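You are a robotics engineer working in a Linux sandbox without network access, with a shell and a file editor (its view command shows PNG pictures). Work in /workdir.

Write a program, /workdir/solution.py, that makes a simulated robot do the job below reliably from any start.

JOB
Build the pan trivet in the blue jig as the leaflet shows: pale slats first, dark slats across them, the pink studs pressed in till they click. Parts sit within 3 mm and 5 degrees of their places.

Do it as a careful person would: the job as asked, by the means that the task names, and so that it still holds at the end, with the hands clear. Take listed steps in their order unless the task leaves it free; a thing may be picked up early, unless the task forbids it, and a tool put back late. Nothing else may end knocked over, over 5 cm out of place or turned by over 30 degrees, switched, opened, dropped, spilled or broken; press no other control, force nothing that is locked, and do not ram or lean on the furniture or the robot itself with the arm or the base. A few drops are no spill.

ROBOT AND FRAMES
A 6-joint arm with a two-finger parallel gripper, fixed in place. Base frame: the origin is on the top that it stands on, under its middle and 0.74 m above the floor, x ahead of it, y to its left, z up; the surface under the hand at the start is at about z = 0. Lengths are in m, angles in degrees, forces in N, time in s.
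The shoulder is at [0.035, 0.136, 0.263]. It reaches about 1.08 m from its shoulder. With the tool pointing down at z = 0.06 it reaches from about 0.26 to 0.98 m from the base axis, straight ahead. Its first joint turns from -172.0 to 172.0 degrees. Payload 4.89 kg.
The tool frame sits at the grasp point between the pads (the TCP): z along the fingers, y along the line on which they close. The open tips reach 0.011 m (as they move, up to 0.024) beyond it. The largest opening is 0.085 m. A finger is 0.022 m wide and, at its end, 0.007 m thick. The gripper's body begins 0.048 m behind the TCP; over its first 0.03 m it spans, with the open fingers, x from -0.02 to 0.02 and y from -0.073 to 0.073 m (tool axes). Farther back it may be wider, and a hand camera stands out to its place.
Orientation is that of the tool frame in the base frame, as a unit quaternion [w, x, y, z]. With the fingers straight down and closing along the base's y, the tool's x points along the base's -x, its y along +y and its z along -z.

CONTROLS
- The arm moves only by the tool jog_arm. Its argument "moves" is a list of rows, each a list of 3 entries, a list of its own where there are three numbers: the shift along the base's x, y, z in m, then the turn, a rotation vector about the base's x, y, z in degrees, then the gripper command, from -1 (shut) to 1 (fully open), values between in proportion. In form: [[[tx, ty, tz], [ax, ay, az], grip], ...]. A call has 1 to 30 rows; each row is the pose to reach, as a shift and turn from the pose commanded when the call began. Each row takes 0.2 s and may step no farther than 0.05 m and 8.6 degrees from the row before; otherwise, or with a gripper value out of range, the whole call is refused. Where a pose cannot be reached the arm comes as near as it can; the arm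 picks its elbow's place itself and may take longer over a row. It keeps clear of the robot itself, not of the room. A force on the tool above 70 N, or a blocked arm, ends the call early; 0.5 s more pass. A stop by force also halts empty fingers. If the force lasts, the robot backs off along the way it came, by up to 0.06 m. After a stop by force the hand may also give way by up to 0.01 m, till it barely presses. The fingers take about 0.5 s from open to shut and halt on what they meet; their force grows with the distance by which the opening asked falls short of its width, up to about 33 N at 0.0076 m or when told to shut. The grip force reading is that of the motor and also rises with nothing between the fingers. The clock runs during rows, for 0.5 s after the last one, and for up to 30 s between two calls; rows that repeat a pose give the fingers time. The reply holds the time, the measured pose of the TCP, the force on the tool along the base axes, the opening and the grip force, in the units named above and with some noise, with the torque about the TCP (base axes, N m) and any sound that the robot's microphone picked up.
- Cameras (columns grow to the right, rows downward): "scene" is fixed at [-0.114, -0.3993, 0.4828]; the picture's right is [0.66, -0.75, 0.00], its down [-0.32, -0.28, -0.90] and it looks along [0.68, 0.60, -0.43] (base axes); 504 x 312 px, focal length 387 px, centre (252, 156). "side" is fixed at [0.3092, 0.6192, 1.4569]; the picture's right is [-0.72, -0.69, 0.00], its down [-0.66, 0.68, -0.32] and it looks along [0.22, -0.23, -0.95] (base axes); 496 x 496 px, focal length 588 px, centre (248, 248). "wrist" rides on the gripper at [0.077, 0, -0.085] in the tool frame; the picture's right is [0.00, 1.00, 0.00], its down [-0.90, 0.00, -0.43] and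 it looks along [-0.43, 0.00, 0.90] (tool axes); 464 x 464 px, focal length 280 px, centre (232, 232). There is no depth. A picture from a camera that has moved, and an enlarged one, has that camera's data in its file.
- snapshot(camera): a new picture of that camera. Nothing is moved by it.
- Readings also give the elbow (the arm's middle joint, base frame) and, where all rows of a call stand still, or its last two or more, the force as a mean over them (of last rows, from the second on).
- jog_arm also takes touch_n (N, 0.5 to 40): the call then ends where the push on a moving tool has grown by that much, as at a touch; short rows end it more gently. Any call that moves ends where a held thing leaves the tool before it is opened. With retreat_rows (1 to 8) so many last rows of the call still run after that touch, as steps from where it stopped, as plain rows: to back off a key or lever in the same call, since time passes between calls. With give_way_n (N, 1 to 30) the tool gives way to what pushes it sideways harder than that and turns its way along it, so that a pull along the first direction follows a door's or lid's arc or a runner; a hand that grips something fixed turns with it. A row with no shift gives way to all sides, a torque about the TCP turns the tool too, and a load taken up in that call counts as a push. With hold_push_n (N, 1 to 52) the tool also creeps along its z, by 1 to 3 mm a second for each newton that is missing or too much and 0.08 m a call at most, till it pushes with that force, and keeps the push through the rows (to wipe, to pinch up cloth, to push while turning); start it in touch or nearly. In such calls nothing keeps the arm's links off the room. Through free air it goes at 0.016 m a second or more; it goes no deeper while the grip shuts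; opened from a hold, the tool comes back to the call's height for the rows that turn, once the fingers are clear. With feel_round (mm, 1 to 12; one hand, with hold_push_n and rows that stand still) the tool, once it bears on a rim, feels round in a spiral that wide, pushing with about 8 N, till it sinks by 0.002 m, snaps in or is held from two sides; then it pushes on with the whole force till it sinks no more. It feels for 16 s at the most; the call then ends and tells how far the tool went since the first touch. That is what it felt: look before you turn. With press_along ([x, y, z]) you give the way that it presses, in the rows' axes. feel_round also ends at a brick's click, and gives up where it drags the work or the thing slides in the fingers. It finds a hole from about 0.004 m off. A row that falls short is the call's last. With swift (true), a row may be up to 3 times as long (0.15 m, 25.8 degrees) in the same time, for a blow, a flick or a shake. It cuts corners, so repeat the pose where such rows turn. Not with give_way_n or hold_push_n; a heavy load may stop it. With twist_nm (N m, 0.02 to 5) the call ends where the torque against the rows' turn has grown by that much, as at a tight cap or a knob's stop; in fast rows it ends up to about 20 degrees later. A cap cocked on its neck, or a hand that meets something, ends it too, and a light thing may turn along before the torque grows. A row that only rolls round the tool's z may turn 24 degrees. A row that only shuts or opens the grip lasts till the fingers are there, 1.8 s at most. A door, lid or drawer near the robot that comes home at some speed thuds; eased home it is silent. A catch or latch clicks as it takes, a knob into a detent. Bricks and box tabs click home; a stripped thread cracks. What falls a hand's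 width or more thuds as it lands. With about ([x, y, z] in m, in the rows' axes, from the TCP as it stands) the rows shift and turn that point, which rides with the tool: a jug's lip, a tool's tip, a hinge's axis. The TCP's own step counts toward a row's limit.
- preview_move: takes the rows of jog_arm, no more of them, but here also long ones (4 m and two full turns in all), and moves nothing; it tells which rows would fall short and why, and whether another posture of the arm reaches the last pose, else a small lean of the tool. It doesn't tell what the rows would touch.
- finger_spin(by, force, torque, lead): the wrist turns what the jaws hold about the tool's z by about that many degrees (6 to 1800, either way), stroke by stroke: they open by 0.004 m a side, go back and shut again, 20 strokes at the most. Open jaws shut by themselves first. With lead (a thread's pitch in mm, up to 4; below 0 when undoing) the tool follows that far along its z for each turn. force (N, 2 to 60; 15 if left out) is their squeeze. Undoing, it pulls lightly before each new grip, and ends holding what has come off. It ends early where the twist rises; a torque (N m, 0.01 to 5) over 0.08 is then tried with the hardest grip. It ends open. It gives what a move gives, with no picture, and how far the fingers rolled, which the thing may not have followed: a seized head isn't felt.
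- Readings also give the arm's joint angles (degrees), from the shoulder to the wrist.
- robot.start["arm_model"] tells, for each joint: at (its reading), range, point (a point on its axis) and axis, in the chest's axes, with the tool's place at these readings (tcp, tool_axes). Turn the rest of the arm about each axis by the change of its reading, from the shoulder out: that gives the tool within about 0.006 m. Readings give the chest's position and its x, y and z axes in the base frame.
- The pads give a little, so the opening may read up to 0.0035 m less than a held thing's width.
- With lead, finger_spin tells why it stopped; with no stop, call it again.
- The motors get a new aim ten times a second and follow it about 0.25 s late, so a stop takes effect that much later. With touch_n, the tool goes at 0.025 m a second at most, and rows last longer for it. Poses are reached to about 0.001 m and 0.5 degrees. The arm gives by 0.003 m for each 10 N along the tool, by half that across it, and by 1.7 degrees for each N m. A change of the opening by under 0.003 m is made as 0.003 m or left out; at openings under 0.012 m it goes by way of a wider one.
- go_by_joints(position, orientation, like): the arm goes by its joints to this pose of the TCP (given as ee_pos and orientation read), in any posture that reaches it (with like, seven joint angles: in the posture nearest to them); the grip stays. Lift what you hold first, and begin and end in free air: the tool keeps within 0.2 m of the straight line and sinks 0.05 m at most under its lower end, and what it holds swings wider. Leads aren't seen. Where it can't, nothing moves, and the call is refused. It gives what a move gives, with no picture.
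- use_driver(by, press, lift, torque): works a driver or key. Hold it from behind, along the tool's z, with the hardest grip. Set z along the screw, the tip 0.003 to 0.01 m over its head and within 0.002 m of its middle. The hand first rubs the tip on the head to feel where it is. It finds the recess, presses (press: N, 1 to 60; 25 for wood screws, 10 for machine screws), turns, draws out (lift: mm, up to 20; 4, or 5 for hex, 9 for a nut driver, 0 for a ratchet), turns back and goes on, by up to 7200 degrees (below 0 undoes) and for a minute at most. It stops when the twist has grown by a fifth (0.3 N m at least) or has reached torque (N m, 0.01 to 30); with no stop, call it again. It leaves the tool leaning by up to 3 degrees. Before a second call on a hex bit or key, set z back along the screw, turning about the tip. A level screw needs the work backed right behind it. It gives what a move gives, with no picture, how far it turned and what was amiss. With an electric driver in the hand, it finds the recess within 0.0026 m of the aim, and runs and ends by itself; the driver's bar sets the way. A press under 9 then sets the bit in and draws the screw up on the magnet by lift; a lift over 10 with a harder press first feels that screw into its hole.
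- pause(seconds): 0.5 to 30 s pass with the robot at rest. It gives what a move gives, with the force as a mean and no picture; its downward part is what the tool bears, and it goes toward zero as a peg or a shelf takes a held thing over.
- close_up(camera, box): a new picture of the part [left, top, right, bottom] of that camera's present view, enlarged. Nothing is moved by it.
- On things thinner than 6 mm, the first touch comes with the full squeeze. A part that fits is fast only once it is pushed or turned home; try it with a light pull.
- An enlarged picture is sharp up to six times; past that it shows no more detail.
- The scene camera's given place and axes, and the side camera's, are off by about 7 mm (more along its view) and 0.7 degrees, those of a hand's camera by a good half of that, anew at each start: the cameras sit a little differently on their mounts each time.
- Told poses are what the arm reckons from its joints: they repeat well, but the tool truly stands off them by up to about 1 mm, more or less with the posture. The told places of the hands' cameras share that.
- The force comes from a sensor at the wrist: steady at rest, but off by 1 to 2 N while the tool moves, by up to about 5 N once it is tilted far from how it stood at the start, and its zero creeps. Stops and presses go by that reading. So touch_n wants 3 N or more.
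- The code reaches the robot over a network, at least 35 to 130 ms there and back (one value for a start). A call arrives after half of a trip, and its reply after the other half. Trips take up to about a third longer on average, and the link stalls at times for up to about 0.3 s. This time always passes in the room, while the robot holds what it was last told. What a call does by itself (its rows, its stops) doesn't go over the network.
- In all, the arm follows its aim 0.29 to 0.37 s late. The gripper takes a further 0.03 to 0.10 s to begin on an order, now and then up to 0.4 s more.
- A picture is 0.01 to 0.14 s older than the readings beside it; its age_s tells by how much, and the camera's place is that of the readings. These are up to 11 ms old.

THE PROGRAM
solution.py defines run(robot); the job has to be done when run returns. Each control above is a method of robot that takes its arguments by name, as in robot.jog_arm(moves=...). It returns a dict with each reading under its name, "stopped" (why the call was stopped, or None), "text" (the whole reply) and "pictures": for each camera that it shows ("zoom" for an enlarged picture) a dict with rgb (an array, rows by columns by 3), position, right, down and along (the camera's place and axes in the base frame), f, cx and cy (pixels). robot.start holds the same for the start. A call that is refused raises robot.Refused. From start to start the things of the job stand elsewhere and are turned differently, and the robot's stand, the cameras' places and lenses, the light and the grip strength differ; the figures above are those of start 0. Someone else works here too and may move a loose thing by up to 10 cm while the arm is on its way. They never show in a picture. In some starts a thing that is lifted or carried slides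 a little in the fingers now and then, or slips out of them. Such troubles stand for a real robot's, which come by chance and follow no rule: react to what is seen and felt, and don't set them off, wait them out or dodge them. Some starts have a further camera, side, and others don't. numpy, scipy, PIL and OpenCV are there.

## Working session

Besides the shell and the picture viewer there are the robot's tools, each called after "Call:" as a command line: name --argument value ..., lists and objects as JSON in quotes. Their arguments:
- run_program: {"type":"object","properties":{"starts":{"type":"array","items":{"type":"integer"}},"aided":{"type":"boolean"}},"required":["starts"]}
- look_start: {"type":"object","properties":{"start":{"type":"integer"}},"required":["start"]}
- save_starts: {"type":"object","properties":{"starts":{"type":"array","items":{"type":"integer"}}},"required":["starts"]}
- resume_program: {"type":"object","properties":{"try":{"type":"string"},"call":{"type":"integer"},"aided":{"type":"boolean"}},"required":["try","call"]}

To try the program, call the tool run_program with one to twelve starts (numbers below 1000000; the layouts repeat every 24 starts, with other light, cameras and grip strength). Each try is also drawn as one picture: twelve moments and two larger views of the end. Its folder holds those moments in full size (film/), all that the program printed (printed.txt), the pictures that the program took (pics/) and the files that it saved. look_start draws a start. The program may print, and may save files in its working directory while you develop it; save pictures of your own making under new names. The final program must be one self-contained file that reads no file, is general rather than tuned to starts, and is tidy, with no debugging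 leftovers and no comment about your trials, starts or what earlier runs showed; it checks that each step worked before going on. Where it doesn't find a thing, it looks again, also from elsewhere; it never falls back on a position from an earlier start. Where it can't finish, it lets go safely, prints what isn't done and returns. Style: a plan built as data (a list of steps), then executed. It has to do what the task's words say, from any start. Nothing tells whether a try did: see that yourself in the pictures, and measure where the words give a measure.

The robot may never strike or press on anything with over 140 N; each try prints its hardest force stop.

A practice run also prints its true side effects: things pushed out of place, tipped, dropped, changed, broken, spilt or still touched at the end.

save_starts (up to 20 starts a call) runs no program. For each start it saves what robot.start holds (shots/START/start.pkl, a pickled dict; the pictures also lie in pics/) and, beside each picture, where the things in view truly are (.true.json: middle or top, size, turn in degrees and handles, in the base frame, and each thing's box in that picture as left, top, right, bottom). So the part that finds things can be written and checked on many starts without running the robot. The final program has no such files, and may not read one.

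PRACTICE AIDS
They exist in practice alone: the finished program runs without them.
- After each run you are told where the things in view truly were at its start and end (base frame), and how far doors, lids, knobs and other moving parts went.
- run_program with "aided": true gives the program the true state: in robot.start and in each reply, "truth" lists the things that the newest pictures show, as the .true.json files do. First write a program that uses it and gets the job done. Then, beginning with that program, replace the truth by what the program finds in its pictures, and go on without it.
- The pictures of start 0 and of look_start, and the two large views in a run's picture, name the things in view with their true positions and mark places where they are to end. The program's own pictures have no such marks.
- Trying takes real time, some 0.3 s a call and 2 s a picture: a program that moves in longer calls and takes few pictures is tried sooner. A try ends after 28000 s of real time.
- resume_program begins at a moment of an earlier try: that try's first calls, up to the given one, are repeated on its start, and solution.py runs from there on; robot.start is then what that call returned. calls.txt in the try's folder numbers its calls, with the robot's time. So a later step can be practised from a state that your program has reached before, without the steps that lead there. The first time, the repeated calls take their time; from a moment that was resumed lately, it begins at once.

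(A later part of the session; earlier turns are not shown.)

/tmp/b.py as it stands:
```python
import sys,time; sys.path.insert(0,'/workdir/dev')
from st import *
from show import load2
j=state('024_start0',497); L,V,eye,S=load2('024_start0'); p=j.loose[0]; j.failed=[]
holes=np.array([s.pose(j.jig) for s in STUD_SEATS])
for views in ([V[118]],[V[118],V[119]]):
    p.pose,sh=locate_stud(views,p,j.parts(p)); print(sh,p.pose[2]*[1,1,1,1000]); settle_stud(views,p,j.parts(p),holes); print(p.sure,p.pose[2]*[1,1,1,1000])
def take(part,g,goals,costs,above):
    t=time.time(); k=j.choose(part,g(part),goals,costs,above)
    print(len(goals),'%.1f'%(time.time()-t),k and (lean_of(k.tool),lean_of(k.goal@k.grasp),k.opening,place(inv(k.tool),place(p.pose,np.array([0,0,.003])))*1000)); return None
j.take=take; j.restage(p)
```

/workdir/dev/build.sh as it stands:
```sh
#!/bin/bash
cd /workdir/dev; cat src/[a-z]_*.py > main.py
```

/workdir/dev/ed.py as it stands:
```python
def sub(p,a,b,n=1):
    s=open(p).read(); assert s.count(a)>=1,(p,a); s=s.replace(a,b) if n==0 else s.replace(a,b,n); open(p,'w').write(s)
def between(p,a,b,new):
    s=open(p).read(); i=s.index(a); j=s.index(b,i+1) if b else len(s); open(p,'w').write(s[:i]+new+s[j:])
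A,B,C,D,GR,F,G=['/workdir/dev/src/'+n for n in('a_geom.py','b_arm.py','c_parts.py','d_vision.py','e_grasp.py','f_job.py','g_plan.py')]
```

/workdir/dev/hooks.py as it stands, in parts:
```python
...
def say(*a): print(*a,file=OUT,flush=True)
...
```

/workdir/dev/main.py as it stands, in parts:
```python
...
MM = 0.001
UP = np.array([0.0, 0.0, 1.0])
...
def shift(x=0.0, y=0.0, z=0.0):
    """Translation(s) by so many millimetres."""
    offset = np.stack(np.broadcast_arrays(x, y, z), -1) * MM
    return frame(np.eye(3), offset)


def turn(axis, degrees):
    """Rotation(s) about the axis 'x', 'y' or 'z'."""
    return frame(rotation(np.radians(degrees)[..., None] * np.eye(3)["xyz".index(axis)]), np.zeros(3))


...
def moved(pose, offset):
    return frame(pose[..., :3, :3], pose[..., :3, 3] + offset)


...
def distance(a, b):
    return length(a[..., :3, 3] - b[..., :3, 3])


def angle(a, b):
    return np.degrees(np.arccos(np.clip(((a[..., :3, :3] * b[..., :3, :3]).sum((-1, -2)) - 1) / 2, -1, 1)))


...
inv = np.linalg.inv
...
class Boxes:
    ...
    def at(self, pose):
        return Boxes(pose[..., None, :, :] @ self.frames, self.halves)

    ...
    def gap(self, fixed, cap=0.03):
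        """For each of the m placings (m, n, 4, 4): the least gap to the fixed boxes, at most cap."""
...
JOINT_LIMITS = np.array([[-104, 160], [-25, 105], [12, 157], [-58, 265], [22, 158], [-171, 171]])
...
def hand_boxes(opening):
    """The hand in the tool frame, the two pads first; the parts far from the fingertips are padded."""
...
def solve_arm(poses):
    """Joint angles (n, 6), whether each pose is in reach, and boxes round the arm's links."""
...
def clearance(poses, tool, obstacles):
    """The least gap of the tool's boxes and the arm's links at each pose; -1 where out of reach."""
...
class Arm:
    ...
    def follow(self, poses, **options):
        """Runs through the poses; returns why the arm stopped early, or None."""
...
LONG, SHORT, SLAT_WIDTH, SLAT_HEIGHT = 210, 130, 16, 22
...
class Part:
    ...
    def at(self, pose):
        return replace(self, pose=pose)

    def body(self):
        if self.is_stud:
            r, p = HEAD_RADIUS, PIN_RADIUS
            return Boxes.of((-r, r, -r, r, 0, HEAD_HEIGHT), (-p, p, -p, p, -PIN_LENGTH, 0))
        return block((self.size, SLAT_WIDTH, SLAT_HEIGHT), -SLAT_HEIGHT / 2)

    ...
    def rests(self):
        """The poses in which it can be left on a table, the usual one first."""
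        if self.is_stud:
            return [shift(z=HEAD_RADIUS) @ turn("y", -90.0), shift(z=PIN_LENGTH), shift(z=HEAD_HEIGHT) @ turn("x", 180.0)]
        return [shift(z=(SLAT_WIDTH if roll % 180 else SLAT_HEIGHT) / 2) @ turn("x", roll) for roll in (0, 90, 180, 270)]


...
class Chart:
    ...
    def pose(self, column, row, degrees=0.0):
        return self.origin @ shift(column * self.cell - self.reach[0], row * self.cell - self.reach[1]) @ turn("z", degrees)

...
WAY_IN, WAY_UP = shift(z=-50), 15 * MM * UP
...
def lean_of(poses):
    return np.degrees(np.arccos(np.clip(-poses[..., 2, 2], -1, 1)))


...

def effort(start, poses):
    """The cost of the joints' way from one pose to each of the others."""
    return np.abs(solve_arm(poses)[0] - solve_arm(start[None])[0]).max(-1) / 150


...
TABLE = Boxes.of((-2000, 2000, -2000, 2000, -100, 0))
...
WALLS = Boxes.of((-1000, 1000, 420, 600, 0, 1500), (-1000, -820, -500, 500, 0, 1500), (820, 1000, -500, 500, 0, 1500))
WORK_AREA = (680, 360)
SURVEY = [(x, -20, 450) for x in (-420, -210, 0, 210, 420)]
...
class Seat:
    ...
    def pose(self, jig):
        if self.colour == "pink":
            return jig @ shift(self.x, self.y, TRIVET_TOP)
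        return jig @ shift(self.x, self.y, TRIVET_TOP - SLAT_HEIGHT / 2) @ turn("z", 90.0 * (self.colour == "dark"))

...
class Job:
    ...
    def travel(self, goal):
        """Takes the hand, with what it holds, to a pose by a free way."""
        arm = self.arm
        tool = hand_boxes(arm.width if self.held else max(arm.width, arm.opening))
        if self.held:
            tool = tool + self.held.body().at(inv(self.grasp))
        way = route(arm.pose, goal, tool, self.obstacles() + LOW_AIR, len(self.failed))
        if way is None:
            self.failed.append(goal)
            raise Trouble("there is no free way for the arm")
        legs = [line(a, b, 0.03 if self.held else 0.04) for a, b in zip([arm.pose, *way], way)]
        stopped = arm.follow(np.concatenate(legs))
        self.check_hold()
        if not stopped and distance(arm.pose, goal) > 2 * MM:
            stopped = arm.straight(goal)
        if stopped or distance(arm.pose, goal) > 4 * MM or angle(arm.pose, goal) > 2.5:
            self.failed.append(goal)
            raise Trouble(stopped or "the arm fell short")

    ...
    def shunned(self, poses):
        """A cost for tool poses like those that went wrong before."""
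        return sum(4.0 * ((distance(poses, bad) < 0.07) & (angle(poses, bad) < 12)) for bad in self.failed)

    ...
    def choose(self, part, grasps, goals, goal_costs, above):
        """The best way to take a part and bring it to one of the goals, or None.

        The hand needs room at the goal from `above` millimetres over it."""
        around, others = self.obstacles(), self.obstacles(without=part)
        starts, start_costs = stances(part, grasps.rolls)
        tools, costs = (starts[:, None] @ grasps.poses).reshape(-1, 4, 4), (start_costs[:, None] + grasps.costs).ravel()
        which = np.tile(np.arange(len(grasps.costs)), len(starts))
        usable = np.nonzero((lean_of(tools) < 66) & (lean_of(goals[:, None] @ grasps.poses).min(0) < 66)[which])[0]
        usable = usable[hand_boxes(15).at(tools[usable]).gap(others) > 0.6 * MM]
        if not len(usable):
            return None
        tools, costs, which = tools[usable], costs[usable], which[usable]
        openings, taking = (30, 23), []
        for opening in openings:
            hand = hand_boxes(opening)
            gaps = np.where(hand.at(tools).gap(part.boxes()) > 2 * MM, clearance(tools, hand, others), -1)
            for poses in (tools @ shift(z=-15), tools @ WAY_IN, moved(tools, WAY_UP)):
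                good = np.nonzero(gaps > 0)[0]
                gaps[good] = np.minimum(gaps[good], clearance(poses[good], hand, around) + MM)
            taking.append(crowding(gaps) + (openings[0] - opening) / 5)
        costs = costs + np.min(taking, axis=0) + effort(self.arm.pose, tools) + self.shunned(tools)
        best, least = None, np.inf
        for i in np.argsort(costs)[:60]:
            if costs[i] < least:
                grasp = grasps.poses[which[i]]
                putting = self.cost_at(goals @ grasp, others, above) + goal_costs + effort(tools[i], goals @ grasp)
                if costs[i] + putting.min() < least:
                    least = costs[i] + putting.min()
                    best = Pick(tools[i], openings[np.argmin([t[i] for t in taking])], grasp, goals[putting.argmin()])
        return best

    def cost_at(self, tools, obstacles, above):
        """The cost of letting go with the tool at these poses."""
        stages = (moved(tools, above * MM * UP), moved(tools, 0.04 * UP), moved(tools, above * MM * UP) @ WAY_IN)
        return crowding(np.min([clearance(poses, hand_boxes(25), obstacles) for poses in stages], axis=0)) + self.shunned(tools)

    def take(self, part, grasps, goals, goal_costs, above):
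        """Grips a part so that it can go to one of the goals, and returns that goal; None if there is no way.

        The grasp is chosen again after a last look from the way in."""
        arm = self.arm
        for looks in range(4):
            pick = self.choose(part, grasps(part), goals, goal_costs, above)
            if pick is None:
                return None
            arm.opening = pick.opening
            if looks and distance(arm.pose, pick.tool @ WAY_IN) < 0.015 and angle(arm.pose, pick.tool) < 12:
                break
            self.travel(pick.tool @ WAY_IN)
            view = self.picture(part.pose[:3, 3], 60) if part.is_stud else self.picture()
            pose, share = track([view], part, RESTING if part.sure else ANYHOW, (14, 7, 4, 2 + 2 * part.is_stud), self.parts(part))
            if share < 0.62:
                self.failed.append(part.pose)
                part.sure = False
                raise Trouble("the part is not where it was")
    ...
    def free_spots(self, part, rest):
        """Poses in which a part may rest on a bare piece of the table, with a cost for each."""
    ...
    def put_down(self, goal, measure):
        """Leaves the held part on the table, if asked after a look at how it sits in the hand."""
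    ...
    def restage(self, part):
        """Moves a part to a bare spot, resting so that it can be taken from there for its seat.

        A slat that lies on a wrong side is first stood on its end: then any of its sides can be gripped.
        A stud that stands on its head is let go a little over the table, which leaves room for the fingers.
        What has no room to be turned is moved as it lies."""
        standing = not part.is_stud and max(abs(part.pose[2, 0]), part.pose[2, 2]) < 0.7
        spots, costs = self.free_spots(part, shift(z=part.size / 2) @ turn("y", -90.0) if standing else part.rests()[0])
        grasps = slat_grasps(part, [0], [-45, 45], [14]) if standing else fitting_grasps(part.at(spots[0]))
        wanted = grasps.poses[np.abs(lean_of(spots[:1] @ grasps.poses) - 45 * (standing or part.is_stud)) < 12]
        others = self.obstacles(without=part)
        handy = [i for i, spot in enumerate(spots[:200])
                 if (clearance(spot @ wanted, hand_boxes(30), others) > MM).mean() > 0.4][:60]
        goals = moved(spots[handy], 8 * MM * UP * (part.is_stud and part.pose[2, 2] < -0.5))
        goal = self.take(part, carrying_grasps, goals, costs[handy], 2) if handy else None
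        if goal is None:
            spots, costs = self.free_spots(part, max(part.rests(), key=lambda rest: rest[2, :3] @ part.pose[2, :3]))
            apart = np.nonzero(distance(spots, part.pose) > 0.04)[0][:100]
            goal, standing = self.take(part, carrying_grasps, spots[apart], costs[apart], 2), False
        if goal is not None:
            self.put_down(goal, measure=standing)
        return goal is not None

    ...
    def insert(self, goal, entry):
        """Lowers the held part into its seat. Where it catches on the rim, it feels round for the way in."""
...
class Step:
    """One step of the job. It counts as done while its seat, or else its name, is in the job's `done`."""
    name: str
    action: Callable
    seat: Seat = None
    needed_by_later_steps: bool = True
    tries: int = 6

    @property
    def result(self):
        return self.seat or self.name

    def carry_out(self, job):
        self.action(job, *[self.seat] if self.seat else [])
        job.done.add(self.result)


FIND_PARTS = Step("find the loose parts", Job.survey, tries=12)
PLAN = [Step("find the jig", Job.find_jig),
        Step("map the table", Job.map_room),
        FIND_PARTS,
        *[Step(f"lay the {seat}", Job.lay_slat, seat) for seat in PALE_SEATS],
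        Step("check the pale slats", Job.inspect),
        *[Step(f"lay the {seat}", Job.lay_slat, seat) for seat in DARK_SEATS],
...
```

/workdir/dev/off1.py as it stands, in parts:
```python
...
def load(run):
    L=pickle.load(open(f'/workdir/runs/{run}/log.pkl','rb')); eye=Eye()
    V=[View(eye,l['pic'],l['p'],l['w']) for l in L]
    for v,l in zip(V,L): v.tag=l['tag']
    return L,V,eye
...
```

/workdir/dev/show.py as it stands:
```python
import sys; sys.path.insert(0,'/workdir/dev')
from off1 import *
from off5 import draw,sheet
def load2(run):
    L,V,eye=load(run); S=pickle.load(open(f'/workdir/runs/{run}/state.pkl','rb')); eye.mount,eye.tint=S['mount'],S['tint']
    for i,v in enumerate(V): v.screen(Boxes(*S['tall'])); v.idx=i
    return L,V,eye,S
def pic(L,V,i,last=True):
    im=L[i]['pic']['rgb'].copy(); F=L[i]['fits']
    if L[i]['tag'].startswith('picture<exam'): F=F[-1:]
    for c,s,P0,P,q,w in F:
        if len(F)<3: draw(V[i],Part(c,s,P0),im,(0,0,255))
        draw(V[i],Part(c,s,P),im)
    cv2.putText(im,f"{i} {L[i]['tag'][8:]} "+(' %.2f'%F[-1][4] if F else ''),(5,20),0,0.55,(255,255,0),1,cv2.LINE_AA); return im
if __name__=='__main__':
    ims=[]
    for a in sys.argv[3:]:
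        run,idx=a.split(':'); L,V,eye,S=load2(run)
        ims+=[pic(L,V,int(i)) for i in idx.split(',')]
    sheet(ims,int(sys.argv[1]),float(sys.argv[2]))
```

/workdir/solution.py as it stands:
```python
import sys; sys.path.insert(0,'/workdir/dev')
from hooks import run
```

```bash
cd /workdir && cat > /tmp/e.py <<'EOF'
import sys; sys.path.insert(0,'/workdir/dev')
from ed import *
sub(F,'''        The hand needs room at the goal from `above` millimetres over it."""''','''        The goals differ by level shifts and turns. The hand needs room from `above` millimetres over them."""''')
sub(F,'''        usable = np.nonzero((lean_of(tools) < 66) & (lean_of(goals[:, None] @ grasps.poses).min(0) < 66)[which])[0]
''','''        ends = moved(goals[0] @ grasps.poses, above * MM * UP)
        possible = (lean_of(ends) < 66) & (hand_boxes(25).at(ends).gap(TABLE) > 0.6 * MM)
        usable = np.nonzero((lean_of(tools) < 66) & possible[which])[0]
''')
sub(F,'''            goal, standing = self.take(part, carrying_grasps, spots[apart], costs[apart], 2), False
''','''            goal = self.take(part, carrying_grasps, spots[apart], costs[apart], 2) if len(apart) else None
            standing = False
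''')
EOF
python3 /tmp/e.py; dev/build.sh; python3 /tmp/b.py
cat > dev/exp5.py <<'EOF'
# puts parts on wrong sides on purpose, then lets the job go on
import sys; sys.path.insert(0,'/workdir/dev')
import hooks, main as M
from main import *
def turn_to(job,part,rest,lift=0,measure=False):
    if not part.sure: (job.examine_stud if part.is_stud else job.examine_slat)(part)
    spots,costs=job.free_spots(part,rest)
    goal=job.take(part,carrying_grasps,moved(spots[:100],lift*MM*UP),costs[:100],2)
    hooks.say('   MESS',part.kind,goal is not None)
    if goal is not None: job.put_down(goal,measure)
def mess(job):
    near=lambda kind: sorted([p for p in job.loose if p.kind==kind and p.pose[2,3]<0.012],key=lambda p:distance(p.pose,job.jig))
    for p in near(('pink',0))[:2]: turn_to(job,p,p.rests()[2],2)
    for kind,k in ((('pale',LONG),2),(('dark',LONG),1),(('dark',SHORT),2)):
        p=near(kind)[0]
        turn_to(job,p,shift(z=p.size/2)@turn('y',-90.0),measure=True)
        turn_to(job,p,p.rests()[k])
    job.loose=[]; job.done.discard(M.FIND_PARTS.result)
M.PLAN.insert(3,Step('mess',mess,tries=1,needed_by_later_steps=False))
run=hooks.run
EOF
printf "import sys; sys.path.insert(0,'/workdir/dev')\nfrom exp5 import run\n" > solution.py
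```

```text
1.0 [ 0.  -0.   1.   1.9]
True [ 0. -0. -1. 10.]
0.9256756756756757 [-0.   0.   1.   1.5]
True [ 0.  -0.  -1.  10.5]
60 0.6 None
100 2.2 (np.float64(8.537736462515939e-07), np.float64(0.25700729749988144), 30, array([ 6. , -0. , 18.7]))
```

Call:
run_program --starts '[6,9]'

```text
start 6: the program ran to its end; ended at 1411 s after 643 calls; force stops 0; side effects: none; picture: runs/025_start6/film.png
truly, at the start (base frame, m): long pale slat middle [0.32, -0.321, 0.011], turned -1.0 degrees; short pale slat middle [0.324, -0.27, 0.011], turned -5.0 degrees; long pale slat middle [0.328, -0.225, 0.011], turned 4.0 degrees; long pale slat middle [0.363, -0.158, 0.011], turned 1.0 degrees; short pale slat middle [0.295, -0.125, 0.011], turned 0.0 degrees; short dark slat middle [0.328, -0.685, 0.011], turned -5.0 degrees; long dark slat middle [0.319, -0.725, 0.011], turned 0.0 degrees; long dark slat middle [0.346, -0.782, 0.011], turned -2.0 degrees; short dark slat middle [0.323, -0.847, 0.011], turned 1.0 degrees; long dark slat middle [0.345, -0.916, 0.011], turned -14.0 degrees; silicone stud middle [0.185, -0.24, 0.013], turned -90.0 degrees; silicone stud middle [0.24, -0.367, 0.008], turned -128.0 degrees; silicone stud middle [0.099, -0.489, 0.008], turned -42.0 degrees; silicone stud middle [0.018, -0.71, 0.008], turned -81.0 degrees; silicone stud middle [0.165, -0.892, 0.008], turned 30.0 degrees
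truly, at the end (base frame, m): long pale slat middle [0.325, -0.5, 0.023], turned -90.0 degrees; short pale slat middle [0.365, -0.501, 0.023], turned -90.0 degrees; long pale slat middle [0.285, -0.5, 0.023], turned -90.0 degrees; long pale slat middle [0.245, -0.5, 0.023], turned 90.0 degrees; short pale slat middle [0.205, -0.5, 0.023], turned -90.0 degrees; short dark slat middle [0.344, -0.7, 0.011], turned 180.0 degrees; long dark slat middle [-0.034, -0.805, 0.008], turned 148.0 degrees; long dark slat middle [0.286, -0.501, 0.023], turned 0.0 degrees; short dark slat middle [0.323, -0.847, 0.011], turned 1.0 degrees; long dark slat middle [0.286, -0.541, 0.023], turned 0.0 degrees; silicone stud middle [0.185, -0.24, 0.013], turned -90.0 degrees; silicone stud middle [0.24, -0.367, 0.008], turned -128.0 degrees; silicone stud middle [0.099, -0.489, 0.008], turned -42.0 degrees; silicone stud middle [0.018, -0.71, 0.008], turned -81.0 degrees; silicone stud middle [0.165, -0.892, 0.008], turned 30.0 degrees
lay the long pale slat at (0, 0): the part does not stay where it is seen
lay the long pale slat at (0, 0): there is no free way for the arm
lay the long pale slat at (0, 0): there is no free way for the arm
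lay the long pale slat at (0, 0): the part is not where it was
lay the short pale slat at (0, 80): the part slipped out of the fingers
lay the long dark slat at (-40, 0): no part for it is in sight
lay the long dark slat at (-40, 0): no part for it is in sight
lay the long dark slat at (-40, 0): no part for it is in sight
lay the long dark slat at (-40, 0): no part for it is in sight
lay the long dark slat at (-40, 0): no part for it is in sight
lay the long dark slat at (-40, 0): no part for it is in sight
not done: lay the long dark slat at (-40, 0); lay the short dark slat at (80, 0); lay the short dark slat at (-80, 0); check the dark slats; press in the stud at (0, 60); press in the stud at (40, 60); press in the stud at (-40, 60); press in the stud at (0, -60); press in the stud at (40, -60); press in the stud at (-40, -60); check the trivet

start 9: the program ran to its end; ended at 1167 s after 558 calls; force stops 0; side effects: none; picture: runs/025_start9/film.png
truly, at the start (base frame, m): long pale slat middle [0.688, 0.24, 0.011], turned -41.0 degrees; short pale slat middle [0.786, 0.237, 0.011], turned -35.0 degrees; long pale slat middle [0.792, 0.304, 0.011], turned -49.0 degrees; long pale slat middle [0.832, 0.337, 0.011], turned -45.0 degrees; short pale slat middle [0.903, 0.365, 0.011], turned -22.0 degrees; short dark slat middle [0.433, 0.055, 0.011], turned -41.0 degrees; long dark slat middle [0.434, -0.043, 0.011], turned -47.0 degrees; long dark slat middle [0.397, -0.07, 0.011], turned -43.0 degrees; short dark slat middle [0.34, -0.097, 0.011], turned -40.0 degrees; long dark slat middle [0.335, -0.171, 0.011], turned -52.0 degrees; silicone stud middle [0.536, 0.497, 0.008], turned -92.0 degrees; silicone stud middle [0.668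, 0.407, 0.013], turned -135.0 degrees; silicone stud middle [0.403, 0.238, 0.008], turned 120.0 degrees; silicone stud middle [0.463, 0.271, 0.008], turned -58.0 degrees; silicone stud middle [0.224, 0.099, 0.008], turned -5.0 degrees; silicone stud middle [0.325, -0.279, 0.008], turned 137.0 degrees
truly, at the end (base frame, m): long pale slat middle [0.555, 0.153, 0.023], turned -135.0 degrees; short pale slat middle [0.612, 0.096, 0.023], turned -135.0 degrees; long pale slat middle [0.583, 0.124, 0.023], turned -135.0 degrees; long pale slat middle [0.527, 0.181, 0.023], turned -135.0 degrees; short pale slat middle [0.498, 0.209, 0.023], turned -135.0 degrees; short dark slat middle [0.499, 0.095, 0.023], turned -45.0 degrees; long dark slat middle [0.555, 0.153, 0.023], turned -45.0 degrees; long dark slat middle [0.527, 0.124, 0.023], turned -45.0 degrees; short dark slat middle [0.611, 0.209, 0.023], turned -45.0 degrees; long dark slat middle [0.584, 0.181, 0.023], turned -45.0 degrees; silicone stud middle [0.512, 0.195, 0.035], turned 132.0 degrees; silicone stud middle [0.626, 0.139, 0.035], turned 174.0 degrees; silicone stud middle [0.569, 0.082, 0.035], turned 80.0 degrees; silicone stud middle [0.597, 0.11, 0.035], turned -154.0 degrees; silicone stud middle [0.485, 0.166, 0.035], turned -63.0 degrees; silicone stud middle [0.541, 0.223, 0.035], turned 131.0 degrees
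the trivet is built
```

```bash
cd /workdir; grep -av "grip<\|touch_top" runs/025_start6/trace.txt | cut -c1-230 | sed -n 3,100p
```

```text
STEP find the loose parts t55 real38 call 31
    parts [2, 3, 4, 5, 6] pa130(-230,39,11)1 pa130(-375,9,11)1 pa210(-179,35,11)1 pa210(-342,78,11)1 da210(282,62,11)1 pa210(-275,42,11)1 da130(348,39,11)1 da130(185,44,11)1 da210(226,35,11)1 da210(417,61,11)1 pi0(-134,-44,7)0 pi0
STEP mess t55 real47 call 31
    track 15 settle_stud<examine_stud<carry_out pink 0 d [-0.1 -0.   0.1  0.  -0.1  0. ] q0.97 at [-132.5  -46.5    7.5]
    examined 15 ('pink', 0) [-132.5  -46.5    7.5  -29.7  -86.5  -29.6] z [ 1. -0. -0.] True True
    choose None pink [-132.5  -46.5    7.5]
   MESS ('pink', 0) False
    track 16 settle_stud<examine_stud<carry_out pink 0 d [-0.1 -0.  -0.  -0.1 -0.   0. ] q1.00 at [ -10.6 -185.7    7.4]
    examined 16 ('pink', 0) [ -10.6 -185.7    7.4   37.1  -84.4   37.1] z [ 1. -0. -0.] True True
    choose None pink [ -10.6 -185.7    7.4]
   MESS ('pink', 0) False
    choose pale open 30 lean 30/60 camup 0.5 tip [-20.    0.    2.5] t0.4
    track 17 take<carry_out<run pale 210 d [0.1 0.7 0.  0.  0.  0. ] q0.99 at [-179.4   34.7   11.4]
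    choose pale open 30 lean 30/60 camup 0.5 tip [-20.    0.    2.5] t0.4
    t76 take<carry_out<run err [ 0.3 -0.1 -0.2] F [-1.3  1.6  0.1] w30.1  
   MESS ('pale', 210) True
    track 18 look_in_hand<put_down<carry_out pale 210 d [-0.1  0.1  0.2  0.1  0.4 -0. ] q0.97 at [  79.2 -220.   145.2]
    t90 put_down<carry_out<run err [ 0.1 -0.3  4.1] F [-2.1  4.   0.8] w16.0 stopped in row 12: the force on the tool changed by as much as was ask 
    choose pale open 30 lean 60/30 camup 0.9 tip [-20.   -0.   -2.5] t0.1
    track 19 take<carry_out<run pale 210 d [-0.   0.1 -1.7  0.   0.1  0.1] q0.98 at [  81.7 -220.7  106.1]
    choose pale open 30 lean 60/30 camup 0.9 tip [-20.   -0.   -2.5] t0.1
    t101 take<carry_out<run err [-0.  -0.3  0. ] F [ 1.8 -0.8 -2. ] w30.1  
   MESS ('pale', 210) True
    t112 put_down<carry_out<run err [0.2 0.1 7.7] F [0.  1.9 1.9] w16.0 stopped in row 10: the force on the tool changed by as much as was ask 
    choose dark open 30 lean 30/60 camup 0.5 tip [-20.    0.    2.5] t0.5
    track 20 take<carry_out<run dark 210 d [-0.9  0.9  0.   0.  -0.  -0. ] q0.89 at [224.6  33.8  10.7]
    choose dark open 30 lean 30/60 camup 0.5 tip [-20.    0.    2.5] t0.4
    t124 take<carry_out<run err [-0.7  0.1 -0.8] F [-0.6  2.4  0.3] w30.1  
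   MESS ('dark', 210) True
    track 21 look_in_hand<put_down<carry_out dark 210 d [-0.3  0.2  0.2 -0.1 -0.2  0.1] q1.00 at [ 360.5 -219.5  145.7]
    t138 put_down<carry_out<run err [ 0.2 -0.4  3. ] F [-1.1  4.6  1.3] w16.0 stopped in row 14: the force on the tool changed by as much as was ask 
    choose None dark [ 360.4 -219.7  105.1]
   MESS ('dark', 210) False
    choose dark open 30 lean 30/60 camup 0.5 tip [20.   0.   2.5] t0.3
    track 22 take<carry_out<run dark 130 d [-0.   1.   0.1 -0.   0.1  0.1] q0.91 at [184.1  43.8  11.2]
    choose dark open 30 lean 30/60 camup 0.5 tip [20.   0.   2.5] t0.2
    t150 take<carry_out<run err [-0.8 -0.7 -1.2] F [-1.5  1.5  0. ] w30.1  
   MESS ('dark', 130) True
    track 23 look_in_hand<put_down<carry_out dark 130 d [-0.4 -0.3  0.2  0.1 -0.9 -0.1] q0.89 at [200.7  59.6 104.8]
    t162 put_down<carry_out<run err [-0.3 -0.1  2.9] F [ 1.7 -0.1 -0.1] w16.0 stopped in row 14: the force on the tool changed by as much as was ask 
    choose dark open 30 lean 39/50 camup -0.6 tip [60.  -0.  -5.4] t0.1
    track 24 take<carry_out<run dark 130 d [ 0.1 -0.1  1.  -1.3 -0.1  0.4] q0.90 at [200.   59.   65.2]
    choose dark open 30 lean 39/50 camup -0.6 tip [60.  -0.  -5.4] t0.1
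    t178 take<carry_out<run err [-0.2 -0.1  0.3] F [-1.3  2.2  0.1] w30.4  
   MESS ('dark', 130) True
    t189 put_down<carry_out<run err [-0.2  0.4  1.5] F [2.4 0.5 0.6] w16.0 stopped in row 13: the force on the tool changed by as much as was ask 
STEP find the loose parts t192 real159 call 94
    parts [25, 26, 27, 28, 29] pa130(-230,38,11)1 pa130(-375,9,11)1 pa210(-342,77,11)1 pa210(-275,42,11)1 da210(283,62,11)1 da130(348,39,11)1 da210(417,62,11)1 pa210(162,-176,22)0 da130(202,62,11)0 pi0(-394,169,7)0 pi0(-134,-45,7)
    parts [25, 26, 27, 28, 29, 30, 31, 32, 33, 34, 35, 36, 37] pa130(-230,38,11)1 pa130(-375,9,11)1 pa210(-342,77,11)1 pa210(-275,42,11)1 da210(283,62,11)1 da130(348,39,11)1 da210(417,62,11)1 da130(202,62,11)0 pa210(162,-180,11)0 
STEP lay the long pale slat at (0, 0) t255 real234 call 122
    examined 39 ('pale', 210) [ 161.2 -180.2   11.2    0.4  179.9    1. ] z [-0.  0. -1.] True True
    choose None pale [ 161.2 -180.2   11.2]
    choose pale open 30 lean 30/60 camup 0.5 tip [-20.   -0.   -2.5] t0.1
    track 40 take<restage<fetch pale 210 d [ 0.4  0.8  0.  -0.  -0.  -0.1] q0.99 at [ 160.8 -179.4   11.2]
    choose pale open 30 lean 30/60 camup 0.5 tip [-20.   -0.   -2.5] t0.1
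    t290 take<restage<fetch err [-0.4  0.5  0.1] F [ 2.2 -0.3 -1. ] w30.4  
    track 41 look_in_hand<put_down<restage pale 210 d [-0.3  0.1 -0.2  0.   0.2  0. ] q1.00 at [ 119.5 -180.1  144.5]
    t302 put_down<restage<fetch err [-0.3 -0.2  3.6] F [-1.4  4.6  0.1] w16.0 stopped in row 12: the force on the tool changed by as much as was ask 
    choose None pale [ 120.3 -180.3  105.3]
    choose pale open 30 lean 41/50 camup -0.6 tip [-20.    0.    5.4] t0.1
    track 42 take<restage<fetch pale 210 d [-0.1  0.1 -0.1 -0.6  0.  -0. ] q1.00 at [ 120.2 -180.4  105.2]
    choose pale open 30 lean 50/40 camup 0.8 tip [-20.    0.    4.1] t0.1
    track 43 take<restage<fetch pale 210 d [ 0.1 -0.3 -1.2  1.3  0.4 -0.2] q0.99 at [ 119.3 -179.5  105.3]
    choose pale open 30 lean 40/50 camup -0.6 tip [-20.    0.    5.4] t0.1
    track 44 take<restage<fetch pale 210 d [-0.1  0.4  0.4 -1.6 -0.   0.2] q1.00 at [ 119.5 -180.1  105.2]
    choose pale open 30 lean 50/40 camup 0.8 tip [-20.    0.    4.1] t0.1
    track 45 take<restage<fetch pale 210 d [ 0.1 -0.4 -0.3  0.9  0.2 -0.1] q1.00 at [ 119.4 -179.6  105.3]
TROUBLE the part does not stay where it is seen call 150
STEP find the loose parts t336 real290 call 150
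    parts [46, 47, 48, 49, 50] pa130(-230,38,11)1 pa130(-375,9,11)1 pa210(-342,77,11)1 pa210(-275,42,11)1 da210(283,62,11)1 da130(348,39,11)1 da210(417,62,11)1 da130(202,62,11)0 pa210(119,-180,105)1 pi0(-394,169,7)0 pi0(394,-120,7
    parts [46, 47, 48, 49, 50, 51, 52, 53, 54, 55, 56, 57, 58] pa130(-230,38,11)1 pa130(-375,9,11)1 pa210(-342,77,11)1 pa210(-275,42,11)1 da210(283,62,11)1 da130(348,39,11)1 da210(417,62,11)1 da130(202,62,11)0 pa210(119,-180,105)1
STEP lay the long pale slat at (0, 0) t388 real340 call 177
    choose None pale [ 119.4 -179.6  105.3]
    choose pale open 30 lean 40/50 camup -0.6 tip [-20.    0.    5.4] t0.1
    TRAVEL there is no free way for the arm goal [  78.8 -665.2  141.8  -71.6  124.1   26.1] is [ 346.9  118.9  232.7  121.6 -122.    11.4] ang 58.1 q [-103.8   53.5   55.3   69.9   79.7 -167.4] time_s: 387.9 | ee_pos: [0.3469, 0.
TROUBLE there is no free way for the arm call 177
STEP find the loose parts t388 real340 call 177
    parts [59, 60, 61, 62, 63] pa130(-230,38,11)1 pa130(-375,9,11)1 pa210(-342,77,11)1 pa210(-275,42,11)1 da210(283,62,11)1 da130(348,39,11)1 da210(417,62,11)1 da130(202,62,11)0 pa210(119,-180,105)1 pi0(-133,-44,7)0 pi0(-394,170,7
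    parts [59, 60, 61, 62, 63, 64, 65, 66, 67, 68, 69, 70, 71] pa130(-230,38,11)1 pa130(-375,9,11)1 pa210(-342,77,11)1 pa210(-275,42,11)1 da210(283,62,11)1 da130(348,39,11)1 da210(417,62,11)1 da130(202,62,11)0 pa210(119,-180,105)1
STEP lay the long pale slat at (0, 0) t449 real386 call 204
    choose None pale [ 119.4 -179.6  105.3]
    choose pale open 30 lean 40/50 camup -0.6 tip [-60.    0.    5.4] t0.1
    TRAVEL there is no free way for the arm goal [  78.7 -665.3  101.8  -71.6  124.1   26.1] is [ 346.8  120.1  231.7  121.2 -122.1   11.1] ang 58.1 q [-103.8   55.8   57.    74.    79.7 -167.4] time_s: 448.7 | ee_pos: [0.3468, 0.
TROUBLE there is no free way for the arm call 204
STEP find the loose parts t449 real387 call 204
    parts [72, 73, 74, 75, 76] pa130(-230,38,11)1 pa130(-375,9,11)1 pa210(-342,77,11)1 pa210(-275,42,11)1 da210(283,62,11)1 da130(348,39,11)1 da210(417,62,11)1 da130(202,62,11)0 pa210(119,-180,105)1 pi0(394,-121,7)0 pi0(-133,-44,7
    parts [72, 73, 74, 75, 76, 77, 78, 79, 80, 81, 82, 83, 84] pa130(-230,38,11)1 pa130(-375,9,11)1 pa210(-342,77,11)1 pa210(-275,42,11)1 da210(283,62,11)1 da130(348,39,11)1 da210(417,62,11)1 da130(202,62,11)0 pa210(119,-180,105)1
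STEP lay the long pale slat at (0, 0) t516 real437 call 232
    choose None pale [ 119.4 -179.6  105.3]
    choose pale open 30 lean 40/50 camup 0.6 tip [-20.    0.    5.4] t0.1
    track 85 take<restage<fetch pale 210 d [-0.  -0.7  4.2  0.2  0.   0.1] q0.10 at [ 123.4 -181.1  105.3]
TROUBLE the part is not where it was call 235
STEP find the loose parts t535 real447 call 235
    parts [86, 87, 88, 89, 90] pa130(-230,38,11)1 pa130(-375,9,11)1 pa210(-342,77,11)1 pa210(-275,42,11)1 da210(283,62,11)1 da130(348,39,11)1 da210(417,62,11)1 da130(202,62,11)0 pa210(232,-208,22)0 pi0(394,-120,7)0 pi0(-133,-45,7)
    parts [86, 87, 88, 89, 90, 91, 92, 93, 94, 95, 96, 97, 98] pa130(-230,38,11)1 pa130(-375,9,11)1 pa210(-342,77,11)1 pa210(-275,42,11)1 da210(283,62,11)1 da130(348,39,11)1 da210(417,62,11)1 da130(202,62,11)0 pa210(230,-212,11)0 
STEP lay the long pale slat at (0, 0) t594 real508 call 262
    choose pale open 30 lean 1/0 camup 0.0 tip [-20.   0.  -3.] t0.0
    track 99 take<fetch<lay_slat pale 210 d [0.4 1.  0.  0.1 0.1 0. ] q0.97 at [-275.6   42.7   11.4]
```

```bash
cd /workdir && tail -8 runs/025_start6/trace.txt | cut -c1-330; grep -a "TROUBLE\|MESS\|examined.*\(pale\|dark\)" runs/025_start9/trace.txt | cut -c1-150; python3 - <<'EOF'
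import pickle
L=pickle.load(open('/workdir/runs/025_start6/log.pkl','rb')); print(len(L))
EOF
python3 dev/show.py 4 0.75 025_start6:74,75,76,85,-13,-12,-11,-10,-9,-8,-7,-6,-5,-4,-3,-2
```

```text
    parts [196, 197, 198, 199, 200] da130(348,39,11)1 da130(202,62,11)0 pi0(209,-266,7)0 pi0(-134,-45,7)0 pi0(-394,170,7)0 pi0(394,-122,7)0 pi0(-260,-100,17)0 pi0(-12,-188,7)0
    parts [196, 197, 198, 199, 200, 201, 202, 203, 204, 205, 206, 207, 208] da130(348,39,11)1 da130(202,62,11)0 pi0(209,-266,7)0 pi0(-134,-45,7)0 pi0(-394,170,7)0 pi0(-12,-188,7)0 pi0(394,-120,7)0 pi0(-259,-101,17)0
STEP lay the long dark slat at (-40, 0) t1337 real1120 call 614
TROUBLE no part for it is in sight call 614
STEP find the loose parts t1337 real1120 call 614
    parts [209, 210, 211, 212, 213] da130(348,39,11)1 da130(202,62,11)0 pi0(-133,-44,7)0 pi0(-394,170,7)0 pi0(-260,-101,17)0 pi0(393,-121,7)0 pi0(209,-266,7)0 pi0(-12,-188,7)0
    parts [209, 210, 211, 212, 213, 214, 215, 216, 217, 218, 219, 220, 221] da130(348,39,11)1 da130(202,62,11)0 pi0(-260,-101,17)0 pi0(-133,-44,7)0 pi0(-12,-188,7)0 pi0(394,-120,7)0 pi0(-394,170,7)0 pi0(209,-266,7)0
END t1411 real1176 mount [ 0.1  2.3 -2.7  0.2  0.3  0.2]
   MESS ('pink', 0) False
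   MESS ('pink', 0) True
   MESS ('pale', 210) True
   MESS ('pale', 210) True
    examined 22 ('dark', 210) [223.4  52.2  11.3  -0.1   0.   87.6] z [-0. -0.  1.] True True
   MESS ('dark', 210) True
   MESS ('dark', 210) True
   MESS ('dark', 130) True
   MESS ('dark', 130) True
    examined 35 ('pale', 210) [-200.2 -180.7   10.5 -178.5   -0.2    0. ] z [-0. -0. -1.] True True
    examined 51 ('dark', 210) [199.5  59.1   8.5 -69.3  68.9 -69.3] z [ 0. -1.  0.] True True
    examined 56 ('dark', 210) [200.9  60.5  11.1   0.1  -0.3 -90.6] z [0. 0. 1.] True True
    examined 64 ('dark', 130) [   1.4 -219.8   11.1 -155.9  -89.2    0.2] z [ 0. -0. -1.] True True
    examined 69 ('dark', 130) [ -79.9 -219.9   10.9   -0.3    0.1  150.1] z [-0.  0.  1.] True True
222
```

View /workdir/dev/a.png

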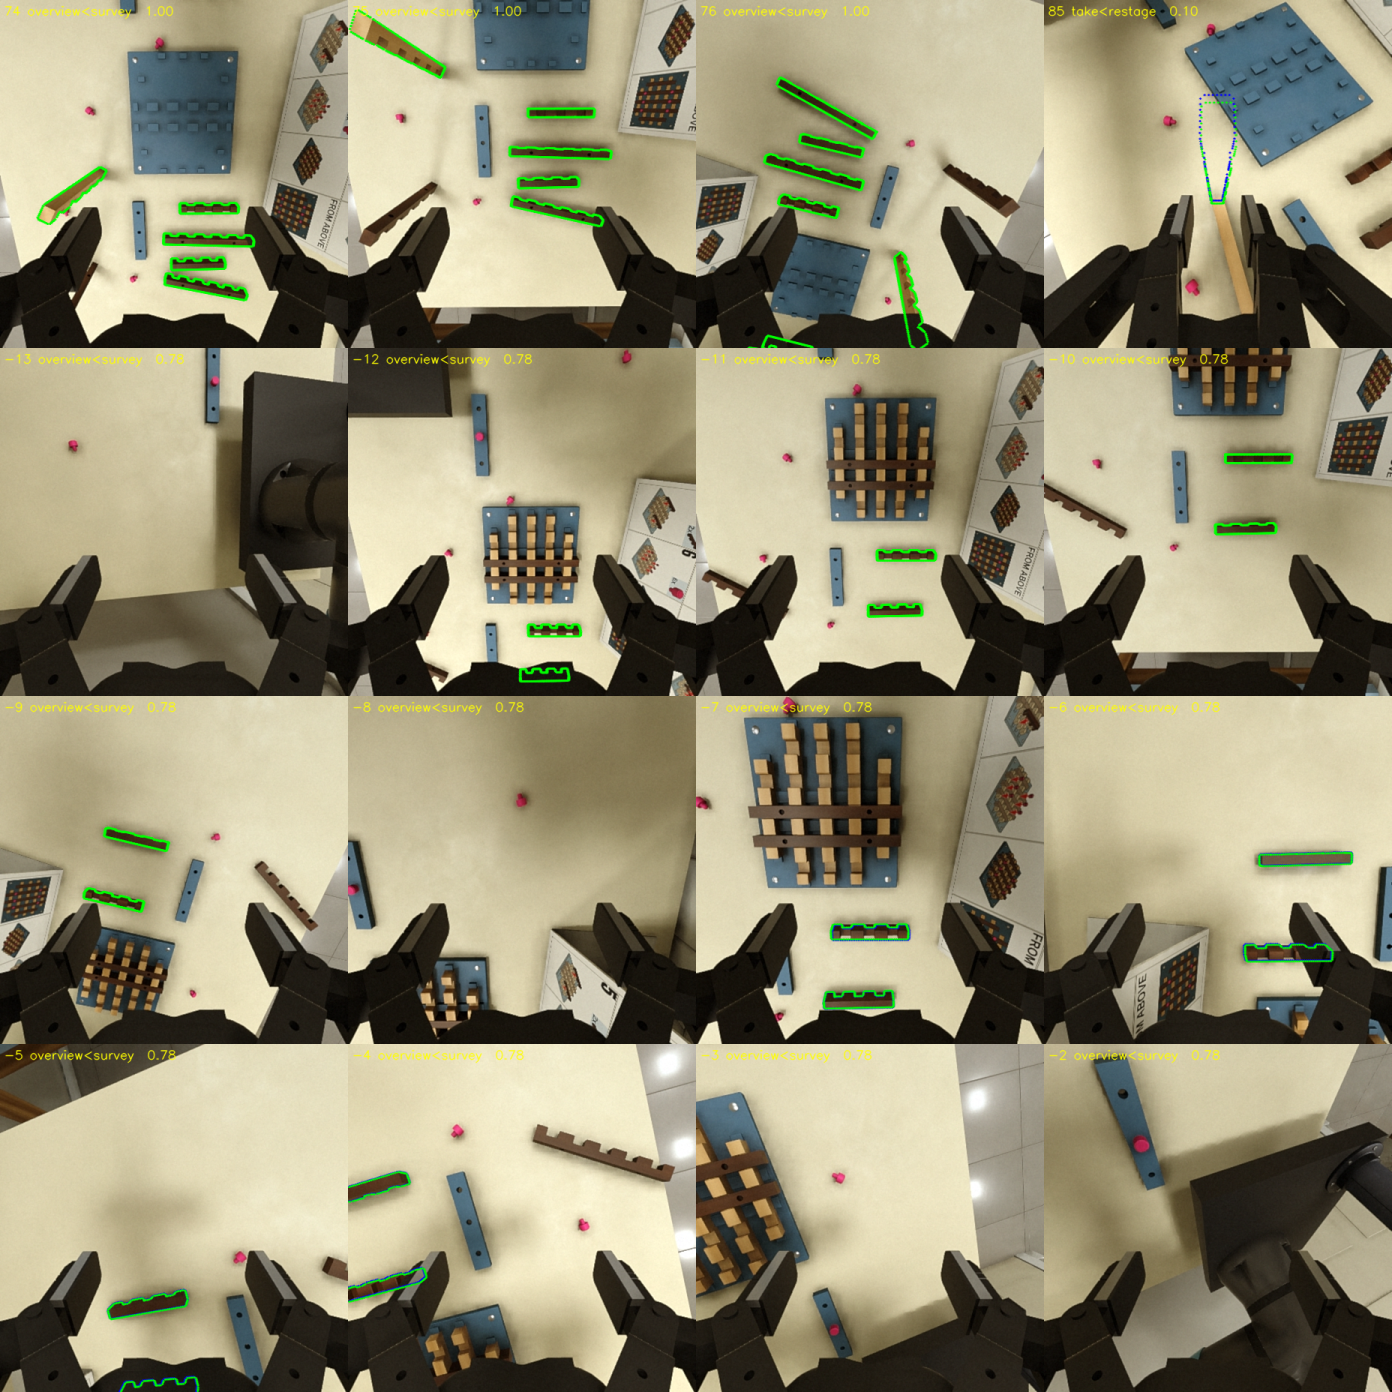

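```bash
cd /workdir && grep -a -A12 "examined.*pink.*-1\.\]" runs/025_start9/trace.txt | cut -c1-170 | head -40
cat > /tmp/e.py <<'EOF'
import sys; sys.path.insert(0,'/workdir/dev')
from ed import *
sub(F,'WORK_AREA = (680, 360)','WORK_AREA = (680, 440)')
sub(F,'''        tool = hand_boxes(arm.width if self.held else max(arm.width, arm.opening))
        if self.held:
            tool = tool + self.held.body().at(inv(self.grasp))
''','''        tool = hand_boxes(arm.width) + (self.held.body().at(inv(self.grasp)) if self.held else hand_boxes(arm.opening))
''')
sub(F,'''        stopped = arm.follow(np.concatenate(legs))
''','''        stopped = arm.follow(np.concatenate([part for leg in legs for part in (leg, leg[-1:])][:-1]))
''')
sub(F,'"""Takes the hand, with what it holds, to a pose by a free way."""','"""Takes the hand, with what it holds, to a pose by a free way. It waits a row at each corner."""')
sub(F,'[part for leg in legs for part in (leg, leg[-1:])]','[poses for leg in legs for poses in (leg, leg[-1:])]')
sub(F,'''        costs = costs + np.min(taking, axis=0) + effort(self.arm.pose, tools) + self.shunned(tools)
''','''        costs = costs + np.min(taking, axis=0) + effort(self.arm.pose, tools) + self.shunned(tools) - 3 * self.faces(tools)
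''')
sub(F,'''    def cost_at(self''','''    def faces(self, tools):
        """Whether the hand stands on the way in to these poses."""
        return (distance(self.arm.pose, tools @ WAY_IN) < 0.015) & (angle(self.arm.pose, tools) < 12)

    def cost_at(self''')
sub(F,'if looks and distance(arm.pose, pick.tool @ WAY_IN) < 0.015 and angle(arm.pose, pick.tool) < 12:','if looks and self.faces(pick.tool):')
between(GR,'def effort',None,'''def strain(poses):
    """The cost of having a joint near its limit at these poses."""
    margins = np.abs(solve_arm(poses)[0][..., None] - JOINT_LIMITS).min((1, 2))
    return np.maximum(10 - margins, 0) / 4


def effort(start, poses):
    """The cost of the joints' way from one pose to each of the others, and of their standing there."""
    return np.abs(solve_arm(poses)[0] - solve_arm(start[None])[0]).max(-1) / 150 + strain(poses)
''')
sub(F,'''                 if (clearance(spot @ wanted, hand_boxes(30), others) > MM).mean() > 0.4][:60]''',
'''                 if ((clearance(spot @ wanted, hand_boxes(30), others) > MM) & (strain(spot @ wanted) == 0)).mean() > 0.4][:60]''')
sub(G,'tries: int = 6','tries: int = 8')
EOF
python3 /tmp/e.py; dev/build.sh; printf "import sys; sys.path.insert(0,'/workdir/dev')\nfrom hooks import run\n" > solution.py
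```

```text
    examined 81 ('pink', 0) [  79.4 -179.6   10.2  115.5 -137.7    0.3] z [ 0. -0. -1.] True True
    choose None pink [  79.4 -179.6   10.2]
    choose pink open 30 lean 30/60 camup -0.5 tip [-3.6  0.   3.2] t0.7
    track 82 take<restage<fetch pink 0 d [-0.6  0.   0.3  0.1 -0.3  0. ] q1.00 at [  79.5 -179.     9.9]
    choose pink open 30 lean 30/60 camup -0.5 tip [-3.6  0.   3.2] t0.6
    t881 take<restage<fetch err [-0.   1.1  0.1] F [ 0.9  2.  -0.6] w30.0  
    t882 grip<take<restage err [-0.1  0.  -0.1] F [ 0.9  1.9 -0.5] w14.0  
    t893 put_down<restage<fetch err [0.2 0.2 0.4] F [ 1.1 -3.6  1.5] w14.0  
    t894 grip<let_go<put_down err [0.1 0.  0.1] F [ 1.1 -3.4  1.9] w23.2  
    track 83 settle_stud<examine_stud<fetch pink 0 d [-0.1 -0.   0.   0.1  0.  -0. ] q1.00 at [  39.1 -219.6    7.4]
    examined 83 ('pink', 0) [  39.1 -219.6    7.4   46.5  -81.    46.5] z [ 1. -0.  0.] True True
    choose pink open 30 lean 45/45 camup -0.7 tip [1.5 0.  4.3] t0.0
    track 84 take<fetch<press_in_stud pink 0 d [-0.   0.1 -1.  -0.1  0.   0. ] q1.00 at [  39.5 -218.6    7.4]
```

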